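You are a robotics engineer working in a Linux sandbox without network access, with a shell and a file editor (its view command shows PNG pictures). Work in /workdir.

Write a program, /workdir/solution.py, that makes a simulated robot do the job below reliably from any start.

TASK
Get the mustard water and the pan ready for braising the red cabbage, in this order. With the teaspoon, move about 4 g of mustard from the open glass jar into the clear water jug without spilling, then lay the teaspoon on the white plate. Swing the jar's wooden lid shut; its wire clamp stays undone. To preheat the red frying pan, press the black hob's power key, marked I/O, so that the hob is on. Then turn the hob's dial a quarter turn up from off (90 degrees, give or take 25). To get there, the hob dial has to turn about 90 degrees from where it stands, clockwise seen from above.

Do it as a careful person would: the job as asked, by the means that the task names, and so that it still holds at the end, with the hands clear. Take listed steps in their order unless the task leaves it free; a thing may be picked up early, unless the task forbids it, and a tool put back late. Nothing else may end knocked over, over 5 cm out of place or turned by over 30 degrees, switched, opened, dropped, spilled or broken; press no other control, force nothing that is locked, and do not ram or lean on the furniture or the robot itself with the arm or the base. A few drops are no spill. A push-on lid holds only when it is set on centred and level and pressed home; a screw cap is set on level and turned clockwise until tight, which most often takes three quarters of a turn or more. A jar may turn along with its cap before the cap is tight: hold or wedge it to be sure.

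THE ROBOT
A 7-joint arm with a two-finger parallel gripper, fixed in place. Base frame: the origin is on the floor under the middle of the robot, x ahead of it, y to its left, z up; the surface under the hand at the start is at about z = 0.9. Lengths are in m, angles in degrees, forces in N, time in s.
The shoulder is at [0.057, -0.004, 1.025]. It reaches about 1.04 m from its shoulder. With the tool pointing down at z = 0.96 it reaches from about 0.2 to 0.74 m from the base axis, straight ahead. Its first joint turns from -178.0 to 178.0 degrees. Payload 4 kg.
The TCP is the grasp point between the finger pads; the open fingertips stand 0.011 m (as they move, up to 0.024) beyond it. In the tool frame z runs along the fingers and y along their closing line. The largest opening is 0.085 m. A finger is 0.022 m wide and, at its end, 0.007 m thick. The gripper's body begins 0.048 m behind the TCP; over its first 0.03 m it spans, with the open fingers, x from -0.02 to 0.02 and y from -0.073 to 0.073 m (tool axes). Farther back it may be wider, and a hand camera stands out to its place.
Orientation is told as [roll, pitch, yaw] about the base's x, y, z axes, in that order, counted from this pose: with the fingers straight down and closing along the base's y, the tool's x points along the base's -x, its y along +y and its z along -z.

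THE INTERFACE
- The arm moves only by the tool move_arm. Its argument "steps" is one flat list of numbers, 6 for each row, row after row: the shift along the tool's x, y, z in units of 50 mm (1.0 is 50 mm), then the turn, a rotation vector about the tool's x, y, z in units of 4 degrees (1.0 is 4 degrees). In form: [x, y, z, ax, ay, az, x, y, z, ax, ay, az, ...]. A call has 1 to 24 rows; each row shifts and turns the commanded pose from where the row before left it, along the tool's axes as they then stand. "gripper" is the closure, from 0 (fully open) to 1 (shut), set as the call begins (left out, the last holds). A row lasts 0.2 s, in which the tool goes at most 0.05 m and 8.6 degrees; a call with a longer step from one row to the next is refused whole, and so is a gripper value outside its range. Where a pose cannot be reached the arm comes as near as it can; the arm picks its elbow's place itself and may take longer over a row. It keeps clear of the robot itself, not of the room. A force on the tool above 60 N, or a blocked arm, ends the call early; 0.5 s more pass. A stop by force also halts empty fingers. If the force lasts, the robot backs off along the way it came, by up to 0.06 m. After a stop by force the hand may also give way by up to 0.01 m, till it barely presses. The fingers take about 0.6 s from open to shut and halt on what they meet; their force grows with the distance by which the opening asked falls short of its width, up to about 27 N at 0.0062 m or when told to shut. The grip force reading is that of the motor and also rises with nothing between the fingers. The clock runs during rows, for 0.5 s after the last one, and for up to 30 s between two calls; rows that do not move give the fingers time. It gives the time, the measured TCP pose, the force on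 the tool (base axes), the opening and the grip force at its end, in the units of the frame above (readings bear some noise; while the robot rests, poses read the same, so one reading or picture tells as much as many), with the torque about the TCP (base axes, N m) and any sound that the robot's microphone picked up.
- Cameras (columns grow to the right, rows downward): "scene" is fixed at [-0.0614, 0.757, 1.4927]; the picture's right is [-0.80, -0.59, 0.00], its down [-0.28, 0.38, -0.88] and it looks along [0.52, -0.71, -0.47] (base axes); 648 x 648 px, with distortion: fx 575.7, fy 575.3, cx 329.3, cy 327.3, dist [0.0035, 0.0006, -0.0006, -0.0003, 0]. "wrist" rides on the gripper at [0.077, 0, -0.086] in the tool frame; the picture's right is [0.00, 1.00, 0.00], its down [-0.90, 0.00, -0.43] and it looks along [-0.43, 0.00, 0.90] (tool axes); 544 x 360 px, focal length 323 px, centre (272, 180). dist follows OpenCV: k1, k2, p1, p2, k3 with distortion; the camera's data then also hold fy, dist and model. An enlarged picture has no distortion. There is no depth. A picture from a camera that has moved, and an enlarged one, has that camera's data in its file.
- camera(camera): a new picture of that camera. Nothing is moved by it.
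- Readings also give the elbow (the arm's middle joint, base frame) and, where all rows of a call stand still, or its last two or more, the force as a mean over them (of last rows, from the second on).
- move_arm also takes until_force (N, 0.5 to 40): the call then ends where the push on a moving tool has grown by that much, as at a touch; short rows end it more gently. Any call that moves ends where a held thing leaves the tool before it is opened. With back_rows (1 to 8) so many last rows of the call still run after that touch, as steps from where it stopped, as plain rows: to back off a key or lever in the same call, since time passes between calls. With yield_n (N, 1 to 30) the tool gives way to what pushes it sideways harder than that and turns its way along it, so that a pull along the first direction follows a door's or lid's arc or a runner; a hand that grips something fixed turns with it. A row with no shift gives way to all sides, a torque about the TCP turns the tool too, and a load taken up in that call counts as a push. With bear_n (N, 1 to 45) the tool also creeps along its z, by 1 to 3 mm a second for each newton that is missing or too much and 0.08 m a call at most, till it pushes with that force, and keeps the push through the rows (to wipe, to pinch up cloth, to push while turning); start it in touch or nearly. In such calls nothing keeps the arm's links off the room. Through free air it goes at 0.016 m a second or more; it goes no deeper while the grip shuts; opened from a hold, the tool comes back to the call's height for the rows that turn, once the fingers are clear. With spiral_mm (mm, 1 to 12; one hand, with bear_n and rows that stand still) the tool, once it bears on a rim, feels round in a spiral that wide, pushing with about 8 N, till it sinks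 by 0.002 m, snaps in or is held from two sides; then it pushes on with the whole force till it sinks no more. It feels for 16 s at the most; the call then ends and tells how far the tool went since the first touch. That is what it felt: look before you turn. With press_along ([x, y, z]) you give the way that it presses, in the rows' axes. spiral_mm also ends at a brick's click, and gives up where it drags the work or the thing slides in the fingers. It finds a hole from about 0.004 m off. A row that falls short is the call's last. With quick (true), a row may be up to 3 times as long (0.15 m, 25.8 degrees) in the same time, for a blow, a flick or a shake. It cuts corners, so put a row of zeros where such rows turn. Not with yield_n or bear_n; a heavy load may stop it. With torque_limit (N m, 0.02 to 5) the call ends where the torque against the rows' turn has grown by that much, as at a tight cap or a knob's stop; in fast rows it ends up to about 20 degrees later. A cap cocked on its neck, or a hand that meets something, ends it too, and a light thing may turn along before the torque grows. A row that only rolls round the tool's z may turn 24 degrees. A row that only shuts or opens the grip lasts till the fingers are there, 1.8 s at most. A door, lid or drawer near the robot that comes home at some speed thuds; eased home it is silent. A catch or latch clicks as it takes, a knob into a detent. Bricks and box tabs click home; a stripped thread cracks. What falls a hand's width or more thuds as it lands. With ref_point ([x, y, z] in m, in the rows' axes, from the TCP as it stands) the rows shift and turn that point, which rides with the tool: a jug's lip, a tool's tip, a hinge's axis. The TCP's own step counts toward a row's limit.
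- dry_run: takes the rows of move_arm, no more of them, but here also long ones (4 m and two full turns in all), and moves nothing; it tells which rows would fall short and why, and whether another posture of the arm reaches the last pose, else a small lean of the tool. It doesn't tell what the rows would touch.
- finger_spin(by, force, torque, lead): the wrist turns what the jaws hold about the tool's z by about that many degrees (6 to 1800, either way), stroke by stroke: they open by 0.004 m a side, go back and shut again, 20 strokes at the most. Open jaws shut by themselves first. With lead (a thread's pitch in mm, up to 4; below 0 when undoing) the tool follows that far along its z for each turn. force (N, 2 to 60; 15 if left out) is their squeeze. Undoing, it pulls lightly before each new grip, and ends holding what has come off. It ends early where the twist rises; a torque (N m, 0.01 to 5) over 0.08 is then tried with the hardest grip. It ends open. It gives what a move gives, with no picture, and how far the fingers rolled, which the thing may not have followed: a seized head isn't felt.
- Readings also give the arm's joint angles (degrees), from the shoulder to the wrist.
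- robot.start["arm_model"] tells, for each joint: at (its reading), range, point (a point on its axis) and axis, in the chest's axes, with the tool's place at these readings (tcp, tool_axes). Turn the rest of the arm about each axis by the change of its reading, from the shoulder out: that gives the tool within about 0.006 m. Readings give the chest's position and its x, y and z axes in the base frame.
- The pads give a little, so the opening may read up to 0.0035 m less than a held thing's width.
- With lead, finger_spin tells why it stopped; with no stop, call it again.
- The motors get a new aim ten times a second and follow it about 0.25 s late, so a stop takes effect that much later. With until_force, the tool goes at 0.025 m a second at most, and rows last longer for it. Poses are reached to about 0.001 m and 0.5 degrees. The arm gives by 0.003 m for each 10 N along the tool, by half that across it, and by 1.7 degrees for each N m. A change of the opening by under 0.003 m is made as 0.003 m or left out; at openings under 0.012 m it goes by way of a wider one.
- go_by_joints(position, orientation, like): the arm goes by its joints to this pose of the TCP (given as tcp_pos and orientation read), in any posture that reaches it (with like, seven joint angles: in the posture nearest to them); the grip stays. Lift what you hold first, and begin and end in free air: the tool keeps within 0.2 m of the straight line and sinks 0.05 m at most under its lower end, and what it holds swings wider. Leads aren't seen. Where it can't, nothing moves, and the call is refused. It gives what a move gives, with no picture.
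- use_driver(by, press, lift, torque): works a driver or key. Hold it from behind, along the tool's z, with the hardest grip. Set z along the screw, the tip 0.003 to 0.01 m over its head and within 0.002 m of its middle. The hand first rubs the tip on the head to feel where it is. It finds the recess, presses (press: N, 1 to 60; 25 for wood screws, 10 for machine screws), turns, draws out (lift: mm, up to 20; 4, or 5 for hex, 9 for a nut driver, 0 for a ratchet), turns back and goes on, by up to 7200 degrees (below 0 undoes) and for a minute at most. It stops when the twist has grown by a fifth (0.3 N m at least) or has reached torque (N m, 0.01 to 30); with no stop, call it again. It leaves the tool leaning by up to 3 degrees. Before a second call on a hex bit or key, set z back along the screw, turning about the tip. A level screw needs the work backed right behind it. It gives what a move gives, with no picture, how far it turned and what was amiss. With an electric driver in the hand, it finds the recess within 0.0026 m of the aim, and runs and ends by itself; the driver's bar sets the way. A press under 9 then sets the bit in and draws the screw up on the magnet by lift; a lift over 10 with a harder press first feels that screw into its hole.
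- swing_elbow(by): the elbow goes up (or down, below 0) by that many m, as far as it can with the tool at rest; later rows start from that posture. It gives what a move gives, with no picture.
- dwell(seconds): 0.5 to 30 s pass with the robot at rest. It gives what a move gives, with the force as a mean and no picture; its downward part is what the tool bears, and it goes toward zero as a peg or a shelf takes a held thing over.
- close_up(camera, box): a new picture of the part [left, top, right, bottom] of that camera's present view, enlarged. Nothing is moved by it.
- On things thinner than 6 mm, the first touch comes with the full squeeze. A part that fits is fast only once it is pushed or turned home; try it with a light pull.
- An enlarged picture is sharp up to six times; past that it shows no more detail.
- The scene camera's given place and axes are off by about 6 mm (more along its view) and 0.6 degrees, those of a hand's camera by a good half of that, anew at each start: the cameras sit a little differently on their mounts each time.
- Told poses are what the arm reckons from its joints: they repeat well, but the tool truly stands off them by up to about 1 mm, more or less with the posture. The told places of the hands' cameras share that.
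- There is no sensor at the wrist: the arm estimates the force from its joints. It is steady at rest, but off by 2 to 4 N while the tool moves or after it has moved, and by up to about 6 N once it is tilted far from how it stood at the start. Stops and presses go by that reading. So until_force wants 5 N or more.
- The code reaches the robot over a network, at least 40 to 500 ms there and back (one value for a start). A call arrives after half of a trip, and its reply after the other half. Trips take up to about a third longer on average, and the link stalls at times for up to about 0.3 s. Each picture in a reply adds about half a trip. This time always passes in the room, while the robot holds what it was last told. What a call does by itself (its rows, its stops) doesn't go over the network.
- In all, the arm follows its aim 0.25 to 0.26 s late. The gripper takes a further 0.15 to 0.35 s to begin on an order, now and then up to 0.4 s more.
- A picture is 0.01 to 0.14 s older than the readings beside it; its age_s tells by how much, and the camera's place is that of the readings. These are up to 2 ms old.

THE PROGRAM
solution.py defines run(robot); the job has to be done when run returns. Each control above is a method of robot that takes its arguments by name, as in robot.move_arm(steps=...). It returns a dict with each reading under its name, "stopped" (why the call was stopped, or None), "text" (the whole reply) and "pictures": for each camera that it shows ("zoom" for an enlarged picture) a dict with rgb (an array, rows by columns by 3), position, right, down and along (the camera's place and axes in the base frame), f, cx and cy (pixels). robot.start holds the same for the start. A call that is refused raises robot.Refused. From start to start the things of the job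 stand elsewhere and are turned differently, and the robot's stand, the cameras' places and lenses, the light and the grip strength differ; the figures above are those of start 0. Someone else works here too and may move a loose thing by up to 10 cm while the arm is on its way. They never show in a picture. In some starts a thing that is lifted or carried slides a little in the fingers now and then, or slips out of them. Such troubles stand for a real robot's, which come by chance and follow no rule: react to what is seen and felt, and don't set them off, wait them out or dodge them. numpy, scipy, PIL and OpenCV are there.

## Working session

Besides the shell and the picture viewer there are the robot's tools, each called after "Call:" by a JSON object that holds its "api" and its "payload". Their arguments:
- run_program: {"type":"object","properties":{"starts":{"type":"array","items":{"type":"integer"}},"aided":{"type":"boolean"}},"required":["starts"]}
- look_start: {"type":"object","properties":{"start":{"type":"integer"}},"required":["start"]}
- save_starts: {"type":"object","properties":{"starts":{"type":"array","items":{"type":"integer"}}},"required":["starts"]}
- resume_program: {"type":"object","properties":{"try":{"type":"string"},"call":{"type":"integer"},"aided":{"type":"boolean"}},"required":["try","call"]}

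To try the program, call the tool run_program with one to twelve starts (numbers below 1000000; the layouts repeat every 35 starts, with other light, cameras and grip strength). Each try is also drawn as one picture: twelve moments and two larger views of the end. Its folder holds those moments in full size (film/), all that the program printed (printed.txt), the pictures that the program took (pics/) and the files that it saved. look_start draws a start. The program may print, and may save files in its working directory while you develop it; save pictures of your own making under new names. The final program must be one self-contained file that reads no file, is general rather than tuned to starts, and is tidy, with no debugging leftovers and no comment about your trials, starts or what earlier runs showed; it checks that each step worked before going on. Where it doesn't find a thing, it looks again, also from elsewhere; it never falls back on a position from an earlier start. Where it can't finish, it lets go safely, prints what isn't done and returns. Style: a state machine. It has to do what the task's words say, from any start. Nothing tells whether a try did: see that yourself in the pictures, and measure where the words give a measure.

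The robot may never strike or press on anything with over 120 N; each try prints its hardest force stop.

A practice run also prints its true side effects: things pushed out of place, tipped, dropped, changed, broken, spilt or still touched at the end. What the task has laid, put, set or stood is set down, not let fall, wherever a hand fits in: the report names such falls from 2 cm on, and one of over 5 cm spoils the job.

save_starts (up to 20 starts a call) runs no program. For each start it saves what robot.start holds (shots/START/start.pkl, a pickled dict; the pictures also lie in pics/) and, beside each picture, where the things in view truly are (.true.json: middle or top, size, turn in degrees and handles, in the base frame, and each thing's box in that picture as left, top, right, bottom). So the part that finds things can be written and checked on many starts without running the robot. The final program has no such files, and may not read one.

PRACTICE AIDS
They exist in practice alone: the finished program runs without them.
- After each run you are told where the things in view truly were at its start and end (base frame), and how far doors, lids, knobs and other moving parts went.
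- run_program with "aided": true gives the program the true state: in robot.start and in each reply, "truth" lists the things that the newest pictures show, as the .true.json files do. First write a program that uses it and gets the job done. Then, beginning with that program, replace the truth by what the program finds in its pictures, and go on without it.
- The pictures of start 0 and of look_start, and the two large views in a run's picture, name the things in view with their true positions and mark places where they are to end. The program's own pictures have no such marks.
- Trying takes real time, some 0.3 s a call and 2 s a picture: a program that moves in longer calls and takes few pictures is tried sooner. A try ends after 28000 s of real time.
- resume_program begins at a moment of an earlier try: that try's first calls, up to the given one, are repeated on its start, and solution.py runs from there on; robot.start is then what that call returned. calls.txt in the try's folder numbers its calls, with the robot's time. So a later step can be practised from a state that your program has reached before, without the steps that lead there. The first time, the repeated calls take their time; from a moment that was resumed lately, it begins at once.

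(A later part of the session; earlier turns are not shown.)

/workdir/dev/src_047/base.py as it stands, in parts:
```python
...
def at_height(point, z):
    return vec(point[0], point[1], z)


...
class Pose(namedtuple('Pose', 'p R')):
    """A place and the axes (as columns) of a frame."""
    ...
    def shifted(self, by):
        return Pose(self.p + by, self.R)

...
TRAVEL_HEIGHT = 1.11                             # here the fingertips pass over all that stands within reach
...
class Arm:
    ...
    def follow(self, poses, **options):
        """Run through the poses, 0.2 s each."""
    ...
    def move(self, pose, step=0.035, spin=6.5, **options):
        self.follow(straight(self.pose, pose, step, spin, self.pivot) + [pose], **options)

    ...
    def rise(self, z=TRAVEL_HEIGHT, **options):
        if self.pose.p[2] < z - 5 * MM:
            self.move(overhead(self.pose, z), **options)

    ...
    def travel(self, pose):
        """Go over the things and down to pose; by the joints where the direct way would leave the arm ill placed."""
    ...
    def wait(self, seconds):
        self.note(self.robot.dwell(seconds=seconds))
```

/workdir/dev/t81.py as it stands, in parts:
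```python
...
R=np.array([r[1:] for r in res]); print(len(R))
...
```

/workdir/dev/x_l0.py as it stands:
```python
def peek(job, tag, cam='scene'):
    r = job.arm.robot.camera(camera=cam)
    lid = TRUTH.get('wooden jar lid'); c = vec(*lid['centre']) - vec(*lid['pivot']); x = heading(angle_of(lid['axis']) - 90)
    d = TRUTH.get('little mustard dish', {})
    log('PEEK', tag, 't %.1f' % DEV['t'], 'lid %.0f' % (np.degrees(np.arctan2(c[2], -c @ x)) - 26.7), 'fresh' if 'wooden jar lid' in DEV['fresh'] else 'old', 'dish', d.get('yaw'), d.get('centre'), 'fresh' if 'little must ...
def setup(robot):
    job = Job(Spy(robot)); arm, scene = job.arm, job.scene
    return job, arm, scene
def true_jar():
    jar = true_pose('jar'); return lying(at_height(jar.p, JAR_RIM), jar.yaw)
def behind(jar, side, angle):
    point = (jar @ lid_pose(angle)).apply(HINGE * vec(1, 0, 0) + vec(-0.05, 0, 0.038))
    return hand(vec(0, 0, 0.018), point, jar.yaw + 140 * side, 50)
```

```bash
cd /workdir && sed -n 1010,1568p solution.py
```

```text
            return self.note(name, place)
        if name in self.faint:
            return self.places[name]
        self.unsure.add(name)
        raise Trouble('the %s is not where it was' % name)

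    def confirm(self, name):
        """A thing's exact pose, as seen from where the hand is right before it gets there."""
        kind, place = KINDS[name], self.places[name]
        return self.accept(name, kind.fitted, *kind.fit(self.look(place.apply(kind.middle), kind.size), place))

    def confirm_spoon(self):
        """The teaspoon's exact pose and how it rests. Far from its last place, a fit may have slid along the handle."""
        kind, place = KINDS['teaspoon'], self.places['teaspoon']
        score, seen, rest = fit_rest(self.look(place.apply(kind.middle), kind.size), place)
        return self.accept('teaspoon', kind.fitted, score if apart(seen.p, place.p) < STAYED else 0, seen), rest

    def glance(self, name):
        """How far a thing has moved, as seen from where the hand is; a faint sight will do if it has stayed."""
        kind, place = KINDS[name], self.places[name]
        score, seen = kind.spot([self.look()], Area(place.p, NEARBY))
        least = kind.spotted / 2 if apart(seen.p, place.p) < STAYED else kind.spotted
        return apart(self.accept(name, least, score, seen).p, place.p)

    def obstacles(self):
        """The tops and radii of the jug with its handle, the jar with its lid, and the hob with the pan."""
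        jug, jar, hob = (self.places[name] for name in ('jug', 'jar', 'hob'))
        return [(jug.p, 0.11), (jar.p + 0.057 * UP, 0.1), (hob.apply(vec(0, 0.15, 0.088)), 0.2)]

    def free_spots(self, start):
        """Points of the counter to which the teaspoon can be carried low from start, and the room around each."""
        points, room = self.counter
        for name, radius in ('jug', 0.11), ('plate', 0.1):
            centre = at_height(self.places[name].p, COUNTER)
            ways = np.linspace(at_height(start, COUNTER), points, 12)
            passing = np.linalg.norm(ways - centre, axis=-1) - radius
            room = np.where(passing.min(axis=0) > min(apart(start, centre) - radius, 0.08) - 5 * MM,
                            np.minimum(room, passing[-1]), 0)
        return [(point, free) for point, free in zip(points, room) if free > 0.07 and apart(point, start) < 0.3]


# ----------------------------------------------------------------------------------------------------------- the job

# Where the fingertips go to scoop with the teaspoon, to right it and to turn it, in its own frame.
SCOOP_GRIP = vec(-0.0625, 0, MM - BOWL_HEIGHT)
END_GRIP = vec(-0.097, 0, MM - BOWL_HEIGHT)
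BALANCE = vec(-0.0525, 0, 2 * MM - BOWL_HEIGHT)
SHORTEST_HOLD = 0.049                            # held nearer to its bowl, the teaspoon does not reach the mustard
AJAR = 0.7                                       # the closure at which the fingers just clear the spoon's handle
GRAMS, TRACE = 4.0, 1.0                          # a spoonful; and what may cling to an emptied teaspoon

# The bowl's way through the jar's narrow mouth: mm ahead of the jar's axis, mm over its rim, and the least pitch.
OVER_JAR, DIPPED = (0, 35, 38), (4.5, -22, 43)
WAY_OUT = [(4.5, -20, 41), (3, -18, 38), (2, -15, 35), (1.5, -12, 30), (1, -9, 25), (0.5, -6, 20), (0, -3, 15),
           (0, 2, 11), (0, 7, 6)]
# Its way into the jug: mm over the rim, and pitch.
WAY_DOWN = [(35, 0), (12, 20), (-10, 75)]
OVER_JUG = 0.042


def way_of_turn(start, end, step, spin):
    """The poses that take the hand across to where it ends, and those that then turn it."""
    there = Pose(end.p, start.R)
    return straight(start, there, step, spin), around(there, end, step, spin, ORIGIN, posture(start)[6])


def end_grip(spoon):
    return hand(LOWER_CORNER, spoon.apply(END_GRIP), spoon.yaw, 60)


class Job:
    """The state machine: each state is a method that does one step, checks it and returns the next state."""

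    PATIENCE = 12                                # so often a state may be entered

    def __init__(self, robot):
        self.arm = Arm(robot)
        self.scene = Scene(self.arm)
        self.troubles = (Trouble, robot.Refused)
        self.visits = Counter()
        self.fall_back = {self.turn_spoon: self.take_spoon, self.flip_spoon: self.take_spoon,
                          self.level_spoon: self.take_spoon, self.scoop: self.reach_jar,
                          self.press_key: self.check_hob, self.turn_dial: self.check_hob}
        self.yaw = None                          # of the teaspoon in the jar
        self.drain = 31                          # the pitch at which the bowl leaves the mustard: steeper holds less
        self.grams = 0.0                         # of mustard in the teaspoon, as last seen
        self.dial = None                         # how far the dial stands from off
        self.todo = {'mustard': 'the mustard is not in the jug', 'teaspoon': 'the teaspoon is not on the plate',
                     'lid': 'the jar is not shut', 'key': 'the hob is not on', 'dial': 'the dial is not turned up'}

    def run(self):
        state = self.look_around
        while state is not None and self.visits[state] < self.PATIENCE:
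            state = self.attempt(state)
        if self.todo:
            self.give_up()
        print('Not done: %s.' % '; '.join(self.todo.values()) if self.todo else 'All done.')

    def attempt(self, state):
        self.visits[state] += 1
        try:
            return state()
        except self.troubles as trouble:
            print('%s: %s' % (state.__name__, trouble))
            return self.recover(state)

    def recover(self, state):
        """Back out of whatever the hand was at, and tell where to go on."""
        arm = self.arm
        state = self.fall_back.get(state, state)
        if arm.hold is not None and not self.grips_spoon():
            self.scene.places['teaspoon'], arm.hold = self.below_hold(COUNTER + BOWL_HEIGHT), None
            state, self.grams = self.take_spoon, 0.0
        anew = state == self.take_spoon
        try:
            if arm.hold is None:
                arm.grip(max(0.0, 0.8 - arm.width / 0.085))
                arm.rise()
                arm.grip(0.0)
            else:
                if arm.pose.p[2] < TRAVEL_HEIGHT:
                    arm.lift(0.04, step=0.008)
                    arm.wait(2)
                self.check_hold()
        except self.troubles as trouble:
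            print('recover: %s' % trouble)
            anew = True
        return self.put_spoon_back if anew and arm.hold is not None else state

    def give_up(self):
        """Set the teaspoon down if it is held, and take the hand out of the way."""
        for _ in range(3):
            if self.arm.hold is not None:
                self.attempt(self.put_spoon_back)
        self.recover(None)

    # -- handling the teaspoon

    def grips_spoon(self):
        return 0.004 < self.arm.width < 0.012

    def scoop_grip(self, spoon):
        """The grip from behind; the farther off the jar is, the flatter it has to be for the arm to reach into it."""
        lean = np.interp(apart(self.scene.places['jar'].p, SHOULDER), (0.75, 0.81), (60, 70))
        return hand(LOWER_CORNER, spoon.apply(SCOOP_GRIP), spoon.yaw, lean)

    def holding(self, spoon):
        """The tool pose that has the held teaspoon at the given pose."""
        return spoon @ self.arm.hold.inverse()

    def check_hold(self):
        """See how the teaspoon sits in the fingers now; returns the view."""
        arm = self.arm
        if not self.grips_spoon():
            raise Trouble('the teaspoon is not in the fingers')
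        view = self.scene.look_in_hand()
        score, hold = fit_held_spoon(view, arm.pose, arm.hold)
        if score < 0.22:
            raise Trouble('the teaspoon does not show in the fingers')
        arm.hold = hold
        return view

    def check_load(self):
        view = self.check_hold()
        self.grams = mustard_in_bowl(view, self.arm.pose @ self.arm.hold)

    def pinch(self, grip):
        """Feel for the counter with the fingertips on both sides of the handle, and close them just above it."""
        arm = self.arm
        arm.move(grip.shifted(7 * MM * UP), step=0.015, gripper=AJAR)
        arm.touch(-0.015 * UP)
        if abs(arm.pose.p[2] - grip.p[2]) > 6 * MM:
            raise Trouble('the fingertips did not meet the counter')
        arm.lift(2 * MM)
        arm.grip(1.0)
        if not self.grips_spoon():
            raise Trouble('the fingers missed the teaspoon')

    def bring(self, tool):
        """Take the teaspoon to a tool pose; with mustard in it, keep it level and stop above that place."""
        arm, spoon = self.arm, tool @ self.arm.hold
        if self.grams > TRACE:
            way = self.level_way(arm.pose, at_height(spoon.p, JUG_RIM + OVER_JUG), spoon.yaw)
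            if arm.ease_along(way, arm.joints) > -0.3:
                arm.follow(way)
                return
        arm.travel(tool)

    def below_hold(self, z):
        """Where the teaspoon comes to lie when it leaves the fingers."""
        spoon = self.arm.pose @ self.arm.hold
        return lying(at_height(spoon.p, z), spoon.yaw)

    def let_go(self, spoon):
        self.arm.grip(AJAR)
        self.arm.hold = None
        self.scene.note('teaspoon', spoon)
        self.arm.lift(0.03)
        self.arm.rise(gripper=0.0)

    def set_down(self, spoon, height=0.012):
        """Feel the held teaspoon down from a height till it rests at about the given pose, and let go."""
        arm = self.arm
        arm.move(self.holding(spoon.shifted(height * UP)), step=0.01)
        if not arm.touch(-(height + 0.012) * UP, 5) or not self.grips_spoon():
            raise Trouble('the teaspoon was not set down')
        arm.lift(MM)
        self.let_go(self.below_hold(spoon.p[2]))

    # -- plans

    def grips_from_above(self, spoon):
        """The best grips (in the teaspoon's frame) and their worth; they lean away from what stands near."""
        options = []
        for back, lean, roll in product((0, 180), (0, 20, 40), (0, 8, -8, 16, -16)):
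            grip = Pose(BALANCE, turn('x', roll)) @ hand(LOWER_CORNER if lean else FINGERTIP, ORIGIN, back, lean)
            ease = min(self.arm.ease(spoon @ grip, self.scene.obstacles()), 0.3)
            if ease > -1 and self.arm.ease(spoon @ grip) > -0.1:
                options.append((2 * ease - lean / 150 - abs(roll) / 25, grip))
        return sorted(options, key=lambda option: -option[0])[:6]

    def plan_turn(self, spoon):
        """A grip, and where to lay the teaspoon so that it is easy to take, or at least lies in the open."""
        arm, obstacles, balance = self.arm, self.scene.obstacles(), spoon.apply(BALANCE)
        spots = sorted(self.scene.free_spots(balance), key=lambda spot: apart(spot[0], balance) - 2 * min(spot[1], 0.1))
        grips, plans = self.grips_from_above(spoon), []
        if not spots:
            raise Trouble('there is no free spot for the teaspoon')

        def laid(point, room, yaw):
            goal = lying(at_height(point, spoon.p[2]), yaw) @ lying(-BALANCE * vec(1, 0, 0), 0)
            ease = max(arm.ease(self.scoop_grip(goal), obstacles), 0.3 - 3 * abs(apart(point, SHOULDER) - 0.5))
            return min(ease, 0.8) + 10 * min(room, 0.1) - 2 * apart(point, balance), goal

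        for by in range(-180, 180, 15):
            gain, goal = best_of(laid(*spot, spoon.yaw + by) for spot in spots[:120:2])
            for worth, grip in grips:
                across, round_about = way_of_turn(spoon @ grip, goal @ grip, 0.06, 12)
                postures = arm.chain.track(posture(spoon @ grip), across + round_about)
                ease = min(0.3, *map(arm.chain.ease, postures[:len(across)]),
                           *(arm.chain.ease(joints, obstacles) for joints in postures[len(across):]))
                if ease > -0.4:
                    plans.append((gain + worth + 2 * ease - len(round_about) / 100, grip, goal))
        if not plans:
            raise Trouble('the teaspoon lies where the hand cannot get at it')
        return best_of(plans)[1:]

    def plan_flip(self, spoon):
        """Up with the teaspoon's end, half a roll of the hand, and down again while the bowl bears on the counter."""
        def station(yaw, pitch, lean, roll, over=0.0):
            end = lying(at_height(spoon.p, COUNTER + over), yaw, pitch).apply(vec(-0.12, 0, 0))
            return hand(vec(0, 0, 0.012), end, yaw, lean) @ lying(ORIGIN, roll)

        def way(yaw, side):
            poses = straight(self.arm.pose, station(yaw, 52, 65, 0, 0.03), 0.02, 5)
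            poses += [station(yaw, 52, 65, side * roll, 0.03) for roll in np.linspace(0, 180, 25)]
            poses += [station(yaw, 52, 65, 180, over) for over in (0.02, 0.01, 0.005)]
            return poses + [station(yaw, 52 - 40 * share, 65 - 30 * share, 180) for share in np.linspace(0, 1, 20)]

        ways = [way(spoon.yaw + aside, side) for aside in (0, 20, -20, 40, -40) for side in (1, -1)]
        return max(ways, key=lambda way: min(self.arm.ease_along(way, self.arm.joints, self.scene.obstacles()), 0.4))

    def in_jar(self, jar, yaw, ahead, over, pitch):
        return self.holding(lying(jar.p + (ahead * heading(yaw) + over * UP) * MM, yaw, pitch))

    def way_out_of_jar(self, jar, yaw):
        poses = [self.in_jar(jar, yaw, ahead, over, max(pitch, self.drain)) for ahead, over, pitch in WAY_OUT]
        level = self.in_jar(jar, yaw, 0, 32, 0)
        return poses + straight(poses[-1], level, 0.015, 6, self.arm.pivot) + [level]

    def level_way(self, start, point, yaw):
        """A gentle way for the full teaspoon, to a point that is higher than the jug."""
        over = self.holding(lying(point, yaw))
        high = Pose(at_height(start.p, max(start.p[2], over.p[2])), start.R)
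        return straight(start, high, 0.01, 5) + around(high, over, 0.018, 3.5, self.arm.pivot, 0) + [over]

    def way_to_jug(self, start, yaw, offset=OVER_JUG * UP):
        return self.level_way(start, lying(self.scene.places['jug'].p, yaw).apply(offset), yaw)

    def way_into_jug(self, start, yaw):
        poses = [start]
        for over, pitch in WAY_DOWN:
            station = self.holding(lying(self.scene.places['jug'].p + over * MM * UP, yaw, pitch))
            poses += straight(poses[-1], station, 0.014, 5, self.arm.pivot)
        return poses[1:]

    def plan_pour(self, start, joints, sides=(1, -1)):
        """How much at ease the arm is from start till the teaspoon is tipped into the jug, and the yaw for that."""
        options = []
        for aside in (side * angle for side in sides for angle in (40, 55, 70, 85, 100)):
            yaw = bearing(self.scene.places['jug'].p) + aside
            way = self.way_to_jug(start, yaw)
            ease = self.arm.ease_along(way[::2] + self.way_into_jug(way[-1], yaw), joints)
            options.append((min(ease, 0.8) - abs(abs(aside) - 70) / 500, yaw))
        return max(options)

    def plan_scoop(self, jar):
        """How much at ease the arm is from the jar to the jug, and the teaspoon's yaw: between hinge and clamp."""
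        chain, options = self.arm.chain, []
        for aside in 20, 30, 10, -20, -30, 45, -45, 60, -60:
            yaw = bearing(jar.p) + aside
            if 45 < abs(wrap(yaw - jar.yaw)) < 135:
                way = [self.in_jar(jar, yaw, *OVER_JAR), self.in_jar(jar, yaw, *DIPPED), *self.way_out_of_jar(jar, yaw)]
                postures = chain.track(posture(way[0]), way)
                ease = min(chain.ease(joints, self.scene.obstacles()[:1]) for joints in postures)
                options.append((min(ease, self.plan_pour(way[-1], postures[-1], [np.sign(aside)])[0]), yaw))
                if options[-1][0] > 0.6:
                    break
        return max(options)

    # -- states

    def look_around(self):
        scene = self.scene
        self.arm.grip(0.0, rows=1)
        views = scene.survey(*ROUNDS[0])
        for name, kind in KINDS.items():
            score, place = scene.spot(name, views, WORKTOP)
            if score > 0.7 * kind.spotted:
                scene.places[name] = place
            elif name not in scene.places:
                scene.locate(name)
        scene.locate('jug')
        scene.locate('jar')
        return self.take_spoon

    def take_spoon(self):
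        arm, scene = self.arm, self.scene
        spoon = scene.locate('teaspoon')
        if 'mustard' not in self.todo and apart(spoon.apply(SPOON_MIDDLE), scene.places['plate'].p) < 0.05:
            return self.check_plate
        if arm.ease(self.scoop_grip(spoon), scene.obstacles()) < 0.3:
            return self.turn_spoon
        arm.travel(self.scoop_grip(spoon).shifted(0.04 * UP))
        spoon, rest = scene.confirm_spoon()
        if rest != 'level':
            return self.flip_spoon if rest == 'overturned' else self.level_spoon
        self.pinch(self.scoop_grip(spoon))
        arm.hold = arm.pose.inverse() @ spoon
        arm.lift(0.04)
        self.check_hold()
        return self.reach_jar if 'mustard' in self.todo else self.lay_spoon

    def turn_spoon(self):
        """The teaspoon lies badly for scooping: pick it up from above and lay it down with its bowl ahead."""
        arm, scene = self.arm, self.scene
        spoon = scene.places['teaspoon']
        grip, goal = self.plan_turn(spoon)
        arm.travel((spoon @ grip).shifted(0.035 * UP))
        spoon, _ = scene.confirm_spoon()
        self.pinch(spoon @ grip)
        arm.hold = arm.pose.inverse() @ spoon
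        arm.lift(0.015, step=0.01)
        for poses in way_of_turn(arm.pose, self.holding(goal).shifted(0.015 * UP), 0.02, 6.5):
            arm.follow(poses + poses[-1:])
        self.set_down(goal)
        return self.take_spoon

    def flip_spoon(self):
        """The teaspoon lies overturned: take it by its end and lay it down the right way up."""
        arm, spoon = self.arm, self.scene.places['teaspoon']
        arm.move(end_grip(spoon).shifted(0.04 * UP))
        self.pinch(end_grip(spoon))
        arm.hold = arm.pose.inverse() @ spoon
        arm.follow(self.plan_flip(spoon))
        self.let_go(spoon)
        return self.take_spoon

    def level_spoon(self):
        """The teaspoon lies rolled and would twist in the fingers: a touch on its flat end rights it."""
        arm, spoon = self.arm, self.scene.places['teaspoon']
        arm.move(end_grip(spoon).shifted(0.04 * UP), gripper=1.0)
        arm.move(end_grip(spoon).shifted(0.014 * UP), step=0.01)
        arm.touch(-0.016 * UP)
        arm.lift(0.02, step=0.005)
        arm.rise(gripper=0.0)
        return self.take_spoon

    def put_spoon_back(self):
        """Lay the teaspoon where it was taken from, to grip it anew; it may hang lower than it did."""
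        spoon = self.scene.places['teaspoon']
        self.bring(self.holding(spoon.shifted(0.08 * UP)))
        self.set_down(spoon, 0.08)
        return self.take_spoon

    def reach_jar(self):
        arm, scene = self.arm, self.scene
        jar = scene.recall('jar')
        ease, self.yaw = self.plan_scoop(jar)
        over = self.in_jar(jar, self.yaw, *OVER_JAR)
        self.bring(overhead(over, over.p[2] + 0.05))
        self.check_hold()
        if ease < -0.6 or arm.hold.inverse().apply(LOWER_CORNER)[0] > -SHORTEST_HOLD:
            return self.put_spoon_back
        scene.confirm('jar')
        return self.scoop

    def scoop(self):
        """Dip the bowl and weigh up what it holds; a wrong amount runs back into the jar with the next dip."""
        arm, scene = self.arm, self.scene
        arm.move(self.in_jar(scene.places['jar'], self.yaw, *OVER_JAR), step=0.015)
        self.check_hold()
        jar = scene.confirm('jar')
        arm.settle(self.in_jar(jar, self.yaw, *OVER_JAR))
        arm.move(self.in_jar(jar, self.yaw, *DIPPED), step=0.006)
        arm.wait(2.5)
        arm.follow(self.way_out_of_jar(jar, self.yaw))
        arm.wait(1)
        self.check_load()
        if abs(self.grams - GRAMS) < 0.4 + 0.07 * self.visits[self.scoop]:
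            return self.carry
        self.drain = np.clip(self.drain + 4 * np.clip(self.grams - GRAMS, -1, 1), 15, 38)
        return self.scoop

    def carry(self):
        """Bring the level teaspoon over the middle of the jug; if that does not show, look for it from either side."""
        arm, scene = self.arm, self.scene
        _, yaw = self.plan_pour(arm.pose, arm.joints)
        if 'jug' in scene.unsure:
            arm.follow(self.way_to_jug(arm.pose, yaw, vec(-0.07, 0.08 * (-1) ** self.visits[self.carry], 0.07)))
            scene.glance('jug')
            _, yaw = self.plan_pour(arm.pose, arm.joints)
        arm.follow(self.way_to_jug(arm.pose, yaw))
        self.check_hold()
        jug = scene.confirm('jug')
        return self.pour if apart((arm.pose @ arm.hold).p, jug.p) < 0.012 else self.carry

    def pour(self):
        arm, jug = self.arm, self.scene.places['jug']
        yaw = (arm.pose @ arm.hold).yaw
        arm.follow(self.way_into_jug(arm.pose, yaw))
        for _ in range(3):
            arm.wait(3)
            self.check_load()
            if self.grams < TRACE:
                del self.todo['mustard']
                arm.move(self.holding(lying(jug.p + 0.065 * UP, yaw, 40)), step=0.015)
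                return self.lay_spoon
        raise Trouble('the mustard does not leave the teaspoon')

    def lay_spoon(self):
        arm, scene = self.arm, self.scene

        def on(plate, yaw):
            return lying(at_height(plate.p, COUNTER + 0.016), yaw) @ lying(-SPOON_MIDDLE, 0)

        def plate_below():
            if scene.glance('plate') > 0.02:
                raise Trouble('the plate has been moved')
            return scene.places['plate']

        plate = scene.recall('plate')
        yaw = max(range(-180, 180, 10), key=lambda yaw: arm.ease(self.holding(on(plate, yaw)), scene.obstacles())
                  - abs(wrap(yaw - bearing(plate.p))) / 1000)
        arm.travel(self.holding(lying(at_height(plate.p, TRAVEL_HEIGHT), yaw, 35)))
        self.check_hold()
        arm.move(self.holding(on(plate_below(), yaw).shifted(0.045 * UP)), step=0.02)
        self.check_hold()
        self.set_down(on(plate_below(), yaw))
        return self.check_plate

    def check_plate(self):
        plate = self.scene.locate('plate')
        try:
            spoon = self.scene.confirm('teaspoon')
        except Trouble:
            spoon = self.scene.locate('teaspoon')
        if apart(spoon.apply(SPOON_MIDDLE), plate.p) > 0.05:
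            return self.take_spoon
        del self.todo['teaspoon']
        return self.shut_lid

    def shut_lid(self):
        """Push the lid from behind with the shut fingers, along its arc, till it drops onto the jar."""
        arm, scene = self.arm, self.scene

        def behind(jar, side, angle):
            point = (jar @ lid_pose(angle)).apply(HINGE * vec(1, 0, 0) + vec(-0.05, 0, 0.038))
            return hand(vec(0, 0, 0.018), point, jar.yaw + 140 * side, 50)

        jar = scene.locate('jar')
        side = max((1, -1), key=lambda side: min(arm.ease(behind(jar, side, angle)) for angle in (142, 25)))
        outside = behind(jar, side, 142).shifted(0.04 * jar.R[:, 0])
        arm.travel(Pose(at_height(outside.p, TRAVEL_HEIGHT), outside.R))
        jar = scene.confirm('jar')
        arm.move(behind(jar, side, 142).shifted(0.04 * jar.R[:, 0]), step=0.02, gripper=1.0)
        arm.move(behind(jar, side, 142), step=0.01)
        arm.follow([behind(jar, side, angle) for angle in range(137, 24, -4)])
        arm.rise(gripper=0.0)
        return self.check_lid

    def check_lid(self):
        jar = self.scene.places['jar']
        self.scene.hover(jar.p, KINDS['jar'].distance)
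        view = self.scene.look(jar.p, KINDS['jar'].size)
        score, jar = fit_shut_lid(view, jar)
        if score < 0.32 or mustard_shows(view, jar) > 0.3:
            return self.shut_lid
        del self.todo['lid']
        return self.check_hob

    def check_hob(self):
        """Read the display and the dial, and go on with what is missing."""
        scene = self.scene
        panel = scene.locate('hob')
        if not display_lit(scene.look(panel.p, 0.08), panel):
            return self.press_key
        self.todo.pop('key', None)
        self.dial = dial_angle(scene.look(panel.apply(DIAL), 0.08), panel)
        if self.dial is None:
            raise Trouble("the dial's pointer does not show")
        if abs(self.dial - 90) > 15:
            return self.turn_dial
        del self.todo['dial']
        return None

    def press_key(self):
        arm, scene = self.arm, self.scene

        def on_key(panel, lean):
            return hand(LOWER_CORNER if lean else FINGERTIP, panel.apply(KEY), bearing(panel.apply(KEY)), lean)

        panel = scene.places['hob']
        lean = max((0, 10, 20, 30), key=lambda lean: min(arm.ease(on_key(panel, lean).shifted(0.03 * UP)), 0.3))
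        arm.travel(on_key(panel, lean).shifted(0.06 * UP))
        press = on_key(scene.confirm('hob'), lean)
        arm.move(press.shifted(0.012 * UP), step=0.015, gripper=1.0)
        arm.touch(-0.02 * UP)
        arm.lift(0.03, step=0.03)
        arm.rise(gripper=0.0)
        return self.check_hob

    def turn_dial(self):
        arm, scene = self.arm, self.scene
        by = 90 - (self.dial if abs(self.dial) > 12 else 0)

        def on_dial(panel, lean, share):
            point = panel.apply(DIAL) + 0.018 * UP
            return hand(vec(0, 0, 0.012), point, bearing(point) + by * (0.5 - share), lean)

        panel = scene.places['hob']
        lean = max(range(10, 45, 5),
                   key=lambda lean: min(arm.ease(on_dial(panel, lean, 0)), arm.ease(on_dial(panel, lean, 1)), 0.4))
        arm.travel(on_dial(panel, lean, 0).shifted(0.04 * UP))
        panel = scene.confirm('hob')
        arm.grip(0.35, rows=1)
        arm.move(on_dial(panel, lean, 0), step=0.012)
        arm.grip(1.0)
        if arm.width < 0.02:
            raise Trouble('the fingers missed the dial')
        arm.follow([on_dial(panel, lean, share) for share in [*np.linspace(0, 1, 16)[1:], 1]])
        arm.grip(0.35)
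        arm.lift(0.04)
        arm.rise(gripper=0.0)
        return self.check_hob


def run(robot):
    Job(robot).run()
```

```bash
cd /workdir && cat build.sh && for f in dev/hook.py dev/x_l0.py dev/x_l1.py dev/x_l2.py dev/x_l3.py dev/x_l4.py dev/x_l5.py dev/lidsum.py; do echo "=== $f"; cat $f; done; ls runs | tail -30
```

```text
#!/bin/sh
cd /workdir && cat src/base.py src/vision.py src/job.py "$@" > solution.py && python -m py_compile solution.py && wc -l solution.py
=== dev/hook.py

# ---- development hook
import pickle, time, functools, traceback
np.set_printoptions(precision=4, suppress=True, linewidth=200)
LOG = open('log.txt', 'w'); TRUTH = {}; DEV = dict(n=0, state='', t=0, fresh=[])
def log(*a): print(*a, file=LOG, flush=True)
def learn(r):
    DEV['t'] = r.get('t', DEV['t']); DEV['fresh'] = [t['name'] for t in r.get('truth') or []]
    for t in r.get('truth') or []:
        old = TRUTH.get(t['name'])
        if old and apart(old['centre'], t['centre']) > 0.004 and t['name'] in ('clip-top mustard jar', 'water jug', 'side plate', 'glass hob', 'red frying pan', 'silicone turner', 'hot dog bun'): log('MOVED', t['name'], old['centre'], t['centre'], old.get('yaw'), t.get('yaw'))
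        TRUTH[t['name']] = t
class Spy:
    def __init__(s, robot): s.r = robot; s.start = robot.start; s.Refused = robot.Refused; learn(robot.start)
    def __getattr__(s, name):
        def call(**k):
            try: r = getattr(s.r, name)(**k)
            except s.Refused as e: log('  REFUSED', name, e); raise
            learn(r)
            if name not in ('camera', 'close_up'):
                log('    %s t %.1f' % (name[:4], r['t']), r['tcp_pos'], 'q', [int(q) for q in r['joint angles']], 'w', r['width'], 'F', r['force'], r['stopped'] or '', [l for l in r['text'].split('\n') if 'heard' in l or 'short' in l] or '')
            return r
        return call
def true_pose(fn):
    try:
        if 'spoon' in fn: t = TRUTH['teaspoon']; return lying(vec(*t['centre']), t['yaw'], t['tilt']) @ Pose(vec(0.0475, 0, 0.0026), np.eye(3))
        if 'jug' in fn: t = TRUTH['water jug']; return lying(vec(*t['centre']) - 0.0148 * heading(t['yaw']), 0)
        if 'plate' in fn: return lying(vec(*TRUTH['side plate']['centre']), 0)
        if 'panel' in fn: k = vec(*TRUTH['hob power key']['centre']); d = vec(*TRUTH['hob dial']['pivot']); return lying((k + d) / 2, angle_of(d - k))
        return lying(vec(*TRUTH['clip-top mustard jar']['centre']), angle_of(TRUTH['wooden jar lid']['axis']) - 90)
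    except KeyError: return None
def spied(name):
    f = globals()[name]
    def g(*a):
        t0 = time.process_time(); r = f(*a); dt = time.process_time() - t0
        if isinstance(r, tuple):
            P = a[1] @ r[1] if name == 'fit_held_spoon' else r[1]; Q = true_pose(name)
            err = 'err %s %.1f' % (((P.p - Q.p) * 1000).round(1)[:3 if 'held' in name else 2], wrap(P.yaw - Q.yaw)) if Q else ''
            extra = 'hold %s pitch %.1f corner %.1f' % ((r[1].p * 1000).round(1), -np.degrees(np.arcsin(P.R[2, 0])), r[1].inverse().apply(LOWER_CORNER)[0] * 1000) if 'held' in name else ''
            log('  %s %.2f' % (name, r[0]), P.p.round(4), '%.1f' % P.yaw, err, extra, '(%.1fs)' % dt)
        else: log('  %s' % name, r)
        return r
    globals()[name] = g
for _n in 'spot_spoon spot_jar spot_jug fit_jug spot_plate spot_panel fit_spoon fit_held_spoon fit_jar find_open_lid fit_shut_lid fit_panel mustard_in_bowl mustard_shows display_lit dial_angle'.split(): spied(_n)
for _k, _v in KINDS.items(): KINDS[_k] = _v._replace(spot=globals()[_v.spot.__name__], fit=_v.fit and globals()[_v.fit.__name__])
_rest = fit_rest
def fit_rest(view, spoon):
    r = _rest(view, spoon); d = spoon.p - view.eye.p; d /= np.linalg.norm(d)
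    log('  rest %s %.2f along %.2f tilt %s' % (r[2], r[0], d @ spoon.R[:, 0], TRUTH.get('teaspoon', {}).get('tilt'))); return r
_shot = Scene.shot
def shot(s, point=None, size=None):
    pic, tool, width = _shot(s, point, size); DEV['n'] += 1; name = '%02d_%s' % (DEV['n'], DEV['state'])
    pickle.dump(dict(pic=pic, p=tool.p, R=tool.R, truth=list(TRUTH.values()), fresh=DEV['fresh'], width=width, hold=s.arm.hold and tuple(s.arm.hold), mount=s.mount and tuple(s.mount), tint=s.tint), open(name + '.pkl', 'wb'))
    log('  pic', name, size or ''); return pic, tool, width
Scene.shot = shot
def staged(name):
    f = getattr(Job, name)
    @functools.wraps(f)
    def g(s, *a):
        if name != 'recover': DEV['state'] = name
        log('STATE', name, 't', DEV['t'])
        try: return f(s, *a)
        except Exception as e: log('TROUBLE', name, repr(e) if isinstance(e, s.troubles) else traceback.format_exc()); raise
    setattr(Job, name, g)
STATES = 'look_around take_spoon turn_spoon flip_spoon level_spoon put_spoon_back reach_jar scoop carry pour lay_spoon check_plate shut_lid check_lid check_hob press_key turn_dial recover give_up'.split()
for _n in STATES: staged(_n)
def run(robot):
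    Job(Spy(robot)).run(); log('END', DEV['t'], 'cpu', time.process_time())
=== dev/x_l0.py

def peek(job, tag, cam='scene'):
    r = job.arm.robot.camera(camera=cam)
    lid = TRUTH.get('wooden jar lid'); c = vec(*lid['centre']) - vec(*lid['pivot']); x = heading(angle_of(lid['axis']) - 90)
    d = TRUTH.get('little mustard dish', {})
    log('PEEK', tag, 't %.1f' % DEV['t'], 'lid %.0f' % (np.degrees(np.arctan2(c[2], -c @ x)) - 26.7), 'fresh' if 'wooden jar lid' in DEV['fresh'] else 'old', 'dish', d.get('yaw'), d.get('centre'), 'fresh' if 'little mustard dish' in DEV['fresh'] else 'old', 'jar', TRUTH['clip-top mustard jar']['centre'], TRUTH['clip-top mustard jar']['yaw'])
def setup(robot):
    job = Job(Spy(robot)); arm, scene = job.arm, job.scene
    return job, arm, scene
def true_jar():
    jar = true_pose('jar'); return lying(at_height(jar.p, JAR_RIM), jar.yaw)
def behind(jar, side, angle):
    point = (jar @ lid_pose(angle)).apply(HINGE * vec(1, 0, 0) + vec(-0.05, 0, 0.038))
    return hand(vec(0, 0, 0.018), point, jar.yaw + 140 * side, 50)
=== dev/x_l1.py
def run(robot):
    job, arm, scene = setup(robot); jar = true_jar(); side = 1
    outside = behind(jar, side, 142).shifted(0.04 * jar.R[:, 0])
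    arm.travel(Pose(at_height(outside.p, TRAVEL_HEIGHT), outside.R))
    peek(job, 'before'); jar = true_jar()
    arm.move(behind(jar, side, 142).shifted(0.04 * jar.R[:, 0]), step=0.02, gripper=1.0)
    arm.move(behind(jar, side, 136), step=0.01)
    arm.follow([behind(jar, side, angle) for angle in np.linspace(135, 38, 72)])
    arm.rise(gripper=0.0)
    arm.wait(3); peek(job, 'end')
=== dev/x_l2.py
GAP = 0.030
def astride(jar, side, angle, radius=27, level=9):
    lid = jar @ lid_pose(angle)
    along = (jar @ lid_pose(max(angle, 45))).R @ turn('z', 45 * side) @ turn('y', 15)[:, 0]
    across = side * np.cross(lid.R[:, 2], along); across /= np.linalg.norm(across)
    R = np.c_[across, np.cross(along, across), along]
    point = lid.apply((radius * heading(-120 * side) + level * UP) * MM)
    return Pose(point - R @ vec(0, -side * GAP / 2, 0.023), R)
=== dev/x_l3.py
LID_WAY = [((125, 27, 6), 5), ((60, 27, 6), 20), ((45, 27, 6), 8), ((30, 27, 12), 5), ((6, 27, 12), 8), ((0, 34, 10.5), 14)]
def run(robot):
    job, arm, scene = setup(robot); jar = true_jar(); side = 1
    outside = astride(jar, side, 125, 55, 6)
    above = Pose(at_height(outside.p, TRAVEL_HEIGHT + 0.05), outside.R)
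    arm.go_by_joints(above); arm.move(Pose(at_height(outside.p, TRAVEL_HEIGHT), outside.R))
    peek(job, 'before', 'wrist'); jar = true_jar(); last = (125, 55, 6)
    arm.move(astride(jar, side, *last), step=0.02, gripper=1 - GAP / 0.085)
    for station, rows in LID_WAY:
        arm.follow([astride(jar, side, *s) for s in np.linspace(last, station, rows + 1)[1:]]); last = station
        if last[0] < 125: peek(job, last[0], 'wrist')
    arm.move(arm.pose.shifted(-0.035 * arm.pose.R[:, 2]), step=0.008)
    arm.rise(gripper=0.0)
    arm.wait(3); peek(job, 'end')
=== dev/x_l4.py
def behind(jar, side, angle):
    point = (jar @ lid_pose(angle)).apply(HINGE * vec(1, 0, 0) + vec(-np.interp(angle, (50, 130), (0.062, 0.05)), 0, 0.038))
    return hand(vec(0, 0, 0.018), point, jar.yaw + 140 * side, 50)
def run(robot):
    job, arm, scene = setup(robot); jar = true_jar(); side = 1
    outside = behind(jar, side, 142).shifted(0.04 * jar.R[:, 0])
    arm.travel(Pose(at_height(outside.p, TRAVEL_HEIGHT), outside.R))
    peek(job, 'before', 'wrist'); jar = true_jar()
    arm.move(behind(jar, side, 142).shifted(0.04 * jar.R[:, 0]), step=0.02, gripper=1.0)
    arm.move(behind(jar, side, 136), step=0.01)
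    arm.follow([behind(jar, side, angle) for angle in np.linspace(135, 100, 48)])
    peek(job, 100, 'wrist')
    arm.follow([behind(jar, side, angle) for angle in np.linspace(99, 62, 48)])
    arm.wait(1); peek(job, 62, 'wrist')
    arm.follow([behind(jar, side, angle) for angle in np.linspace(61, 38, 24)])
    peek(job, 38, 'wrist')
    arm.rise(gripper=0.0)
    arm.wait(3); peek(job, 'end')
=== dev/x_l5.py
def behind(jar, side, angle):
    point = (jar @ lid_pose(angle)).apply(HINGE * vec(1, 0, 0) + vec(-0.054, 0, 0.038))
    return hand(vec(0, 0, 0.018), point, jar.yaw + 140 * side, 50)
def run(robot):
    job, arm, scene = setup(robot); jar = true_jar(); side = 1
    outside = behind(jar, side, 142).shifted(0.04 * jar.R[:, 0])
    arm.travel(Pose(at_height(outside.p, TRAVEL_HEIGHT), outside.R))
    peek(job, 'before', 'wrist'); jar = true_jar()
    arm.move(behind(jar, side, 142).shifted(0.04 * jar.R[:, 0]), step=0.02, gripper=1.0)
    arm.move(behind(jar, side, 142), step=0.01)
    arm.follow([behind(jar, side, angle) for angle in (116, 89, 62, 35, 35)])
    peek(job, 35, 'wrist')
    arm.rise(gripper=0.0)
    arm.wait(3); peek(job, 'end')
=== dev/lidsum.py
import sys,glob,re
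for r in sorted(glob.glob('/workdir/runs/%s*'%sys.argv[1])):
    out=[]
    for l in open(r+'/log.txt'):
        m=re.match(r'PEEK (\S+) t \S+ lid (\S+) \w+ dish (\S+) .*?(fresh|old) jar .*\] (\S+)',l)
        if m: out.append('%s:L%s D%s%s J%s'%(m[1],m[2],m[3][:-2],'?' if m[4]=='old' else '',m[5][:-2]))
        elif 'thud' in l: out.append('THUD')
        elif l.startswith(('VAR','TROUBLE')): out.append(l.strip())
    print(r[-3:],' | '.join(out))
071_start808
071_start809
071_start810
071_start811
071_start812
071_start816
072_start805
072_start806
072_start807
072_start808
072_start809
072_start810
072_start811
072_start812
072_start813
072_start814
072_start815
072_start816
073_start805
073_start806
073_start807
073_start808
073_start809
073_start810
073_start811
073_start812
073_start813
073_start814
073_start815
073_start816
```

```bash
cd /workdir && cat > dev/x_l6.py <<'EOF'
def run(robot):
    job, arm, scene = setup(robot); jar = true_jar(); side = 1
    outside = behind(jar, side, 142).shifted(0.04 * jar.R[:, 0])
    arm.travel(Pose(at_height(outside.p, TRAVEL_HEIGHT), outside.R))
    peek(job, 'before', 'wrist'); jar = true_jar()
    arm.move(behind(jar, side, 142).shifted(0.04 * jar.R[:, 0]), step=0.02, gripper=1.0)
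    arm.move(behind(jar, side, 142), step=0.01)
    for angle in range(134, 80, -8):
        arm.follow([behind(jar, side, angle + 4), behind(jar, side, angle), behind(jar, side, angle)])
        arm.wait(1.5)
    peek(job, 86, 'wrist')
    arm.follow([behind(jar, side, angle) for angle in range(81, 24, -4)])
    arm.rise(gripper=0.0)
    arm.wait(3); peek(job, 'end')
EOF
./build.sh dev/hook.py dev/x_l0.py dev/x_l6.py
```

```text
1664 solution.py
```

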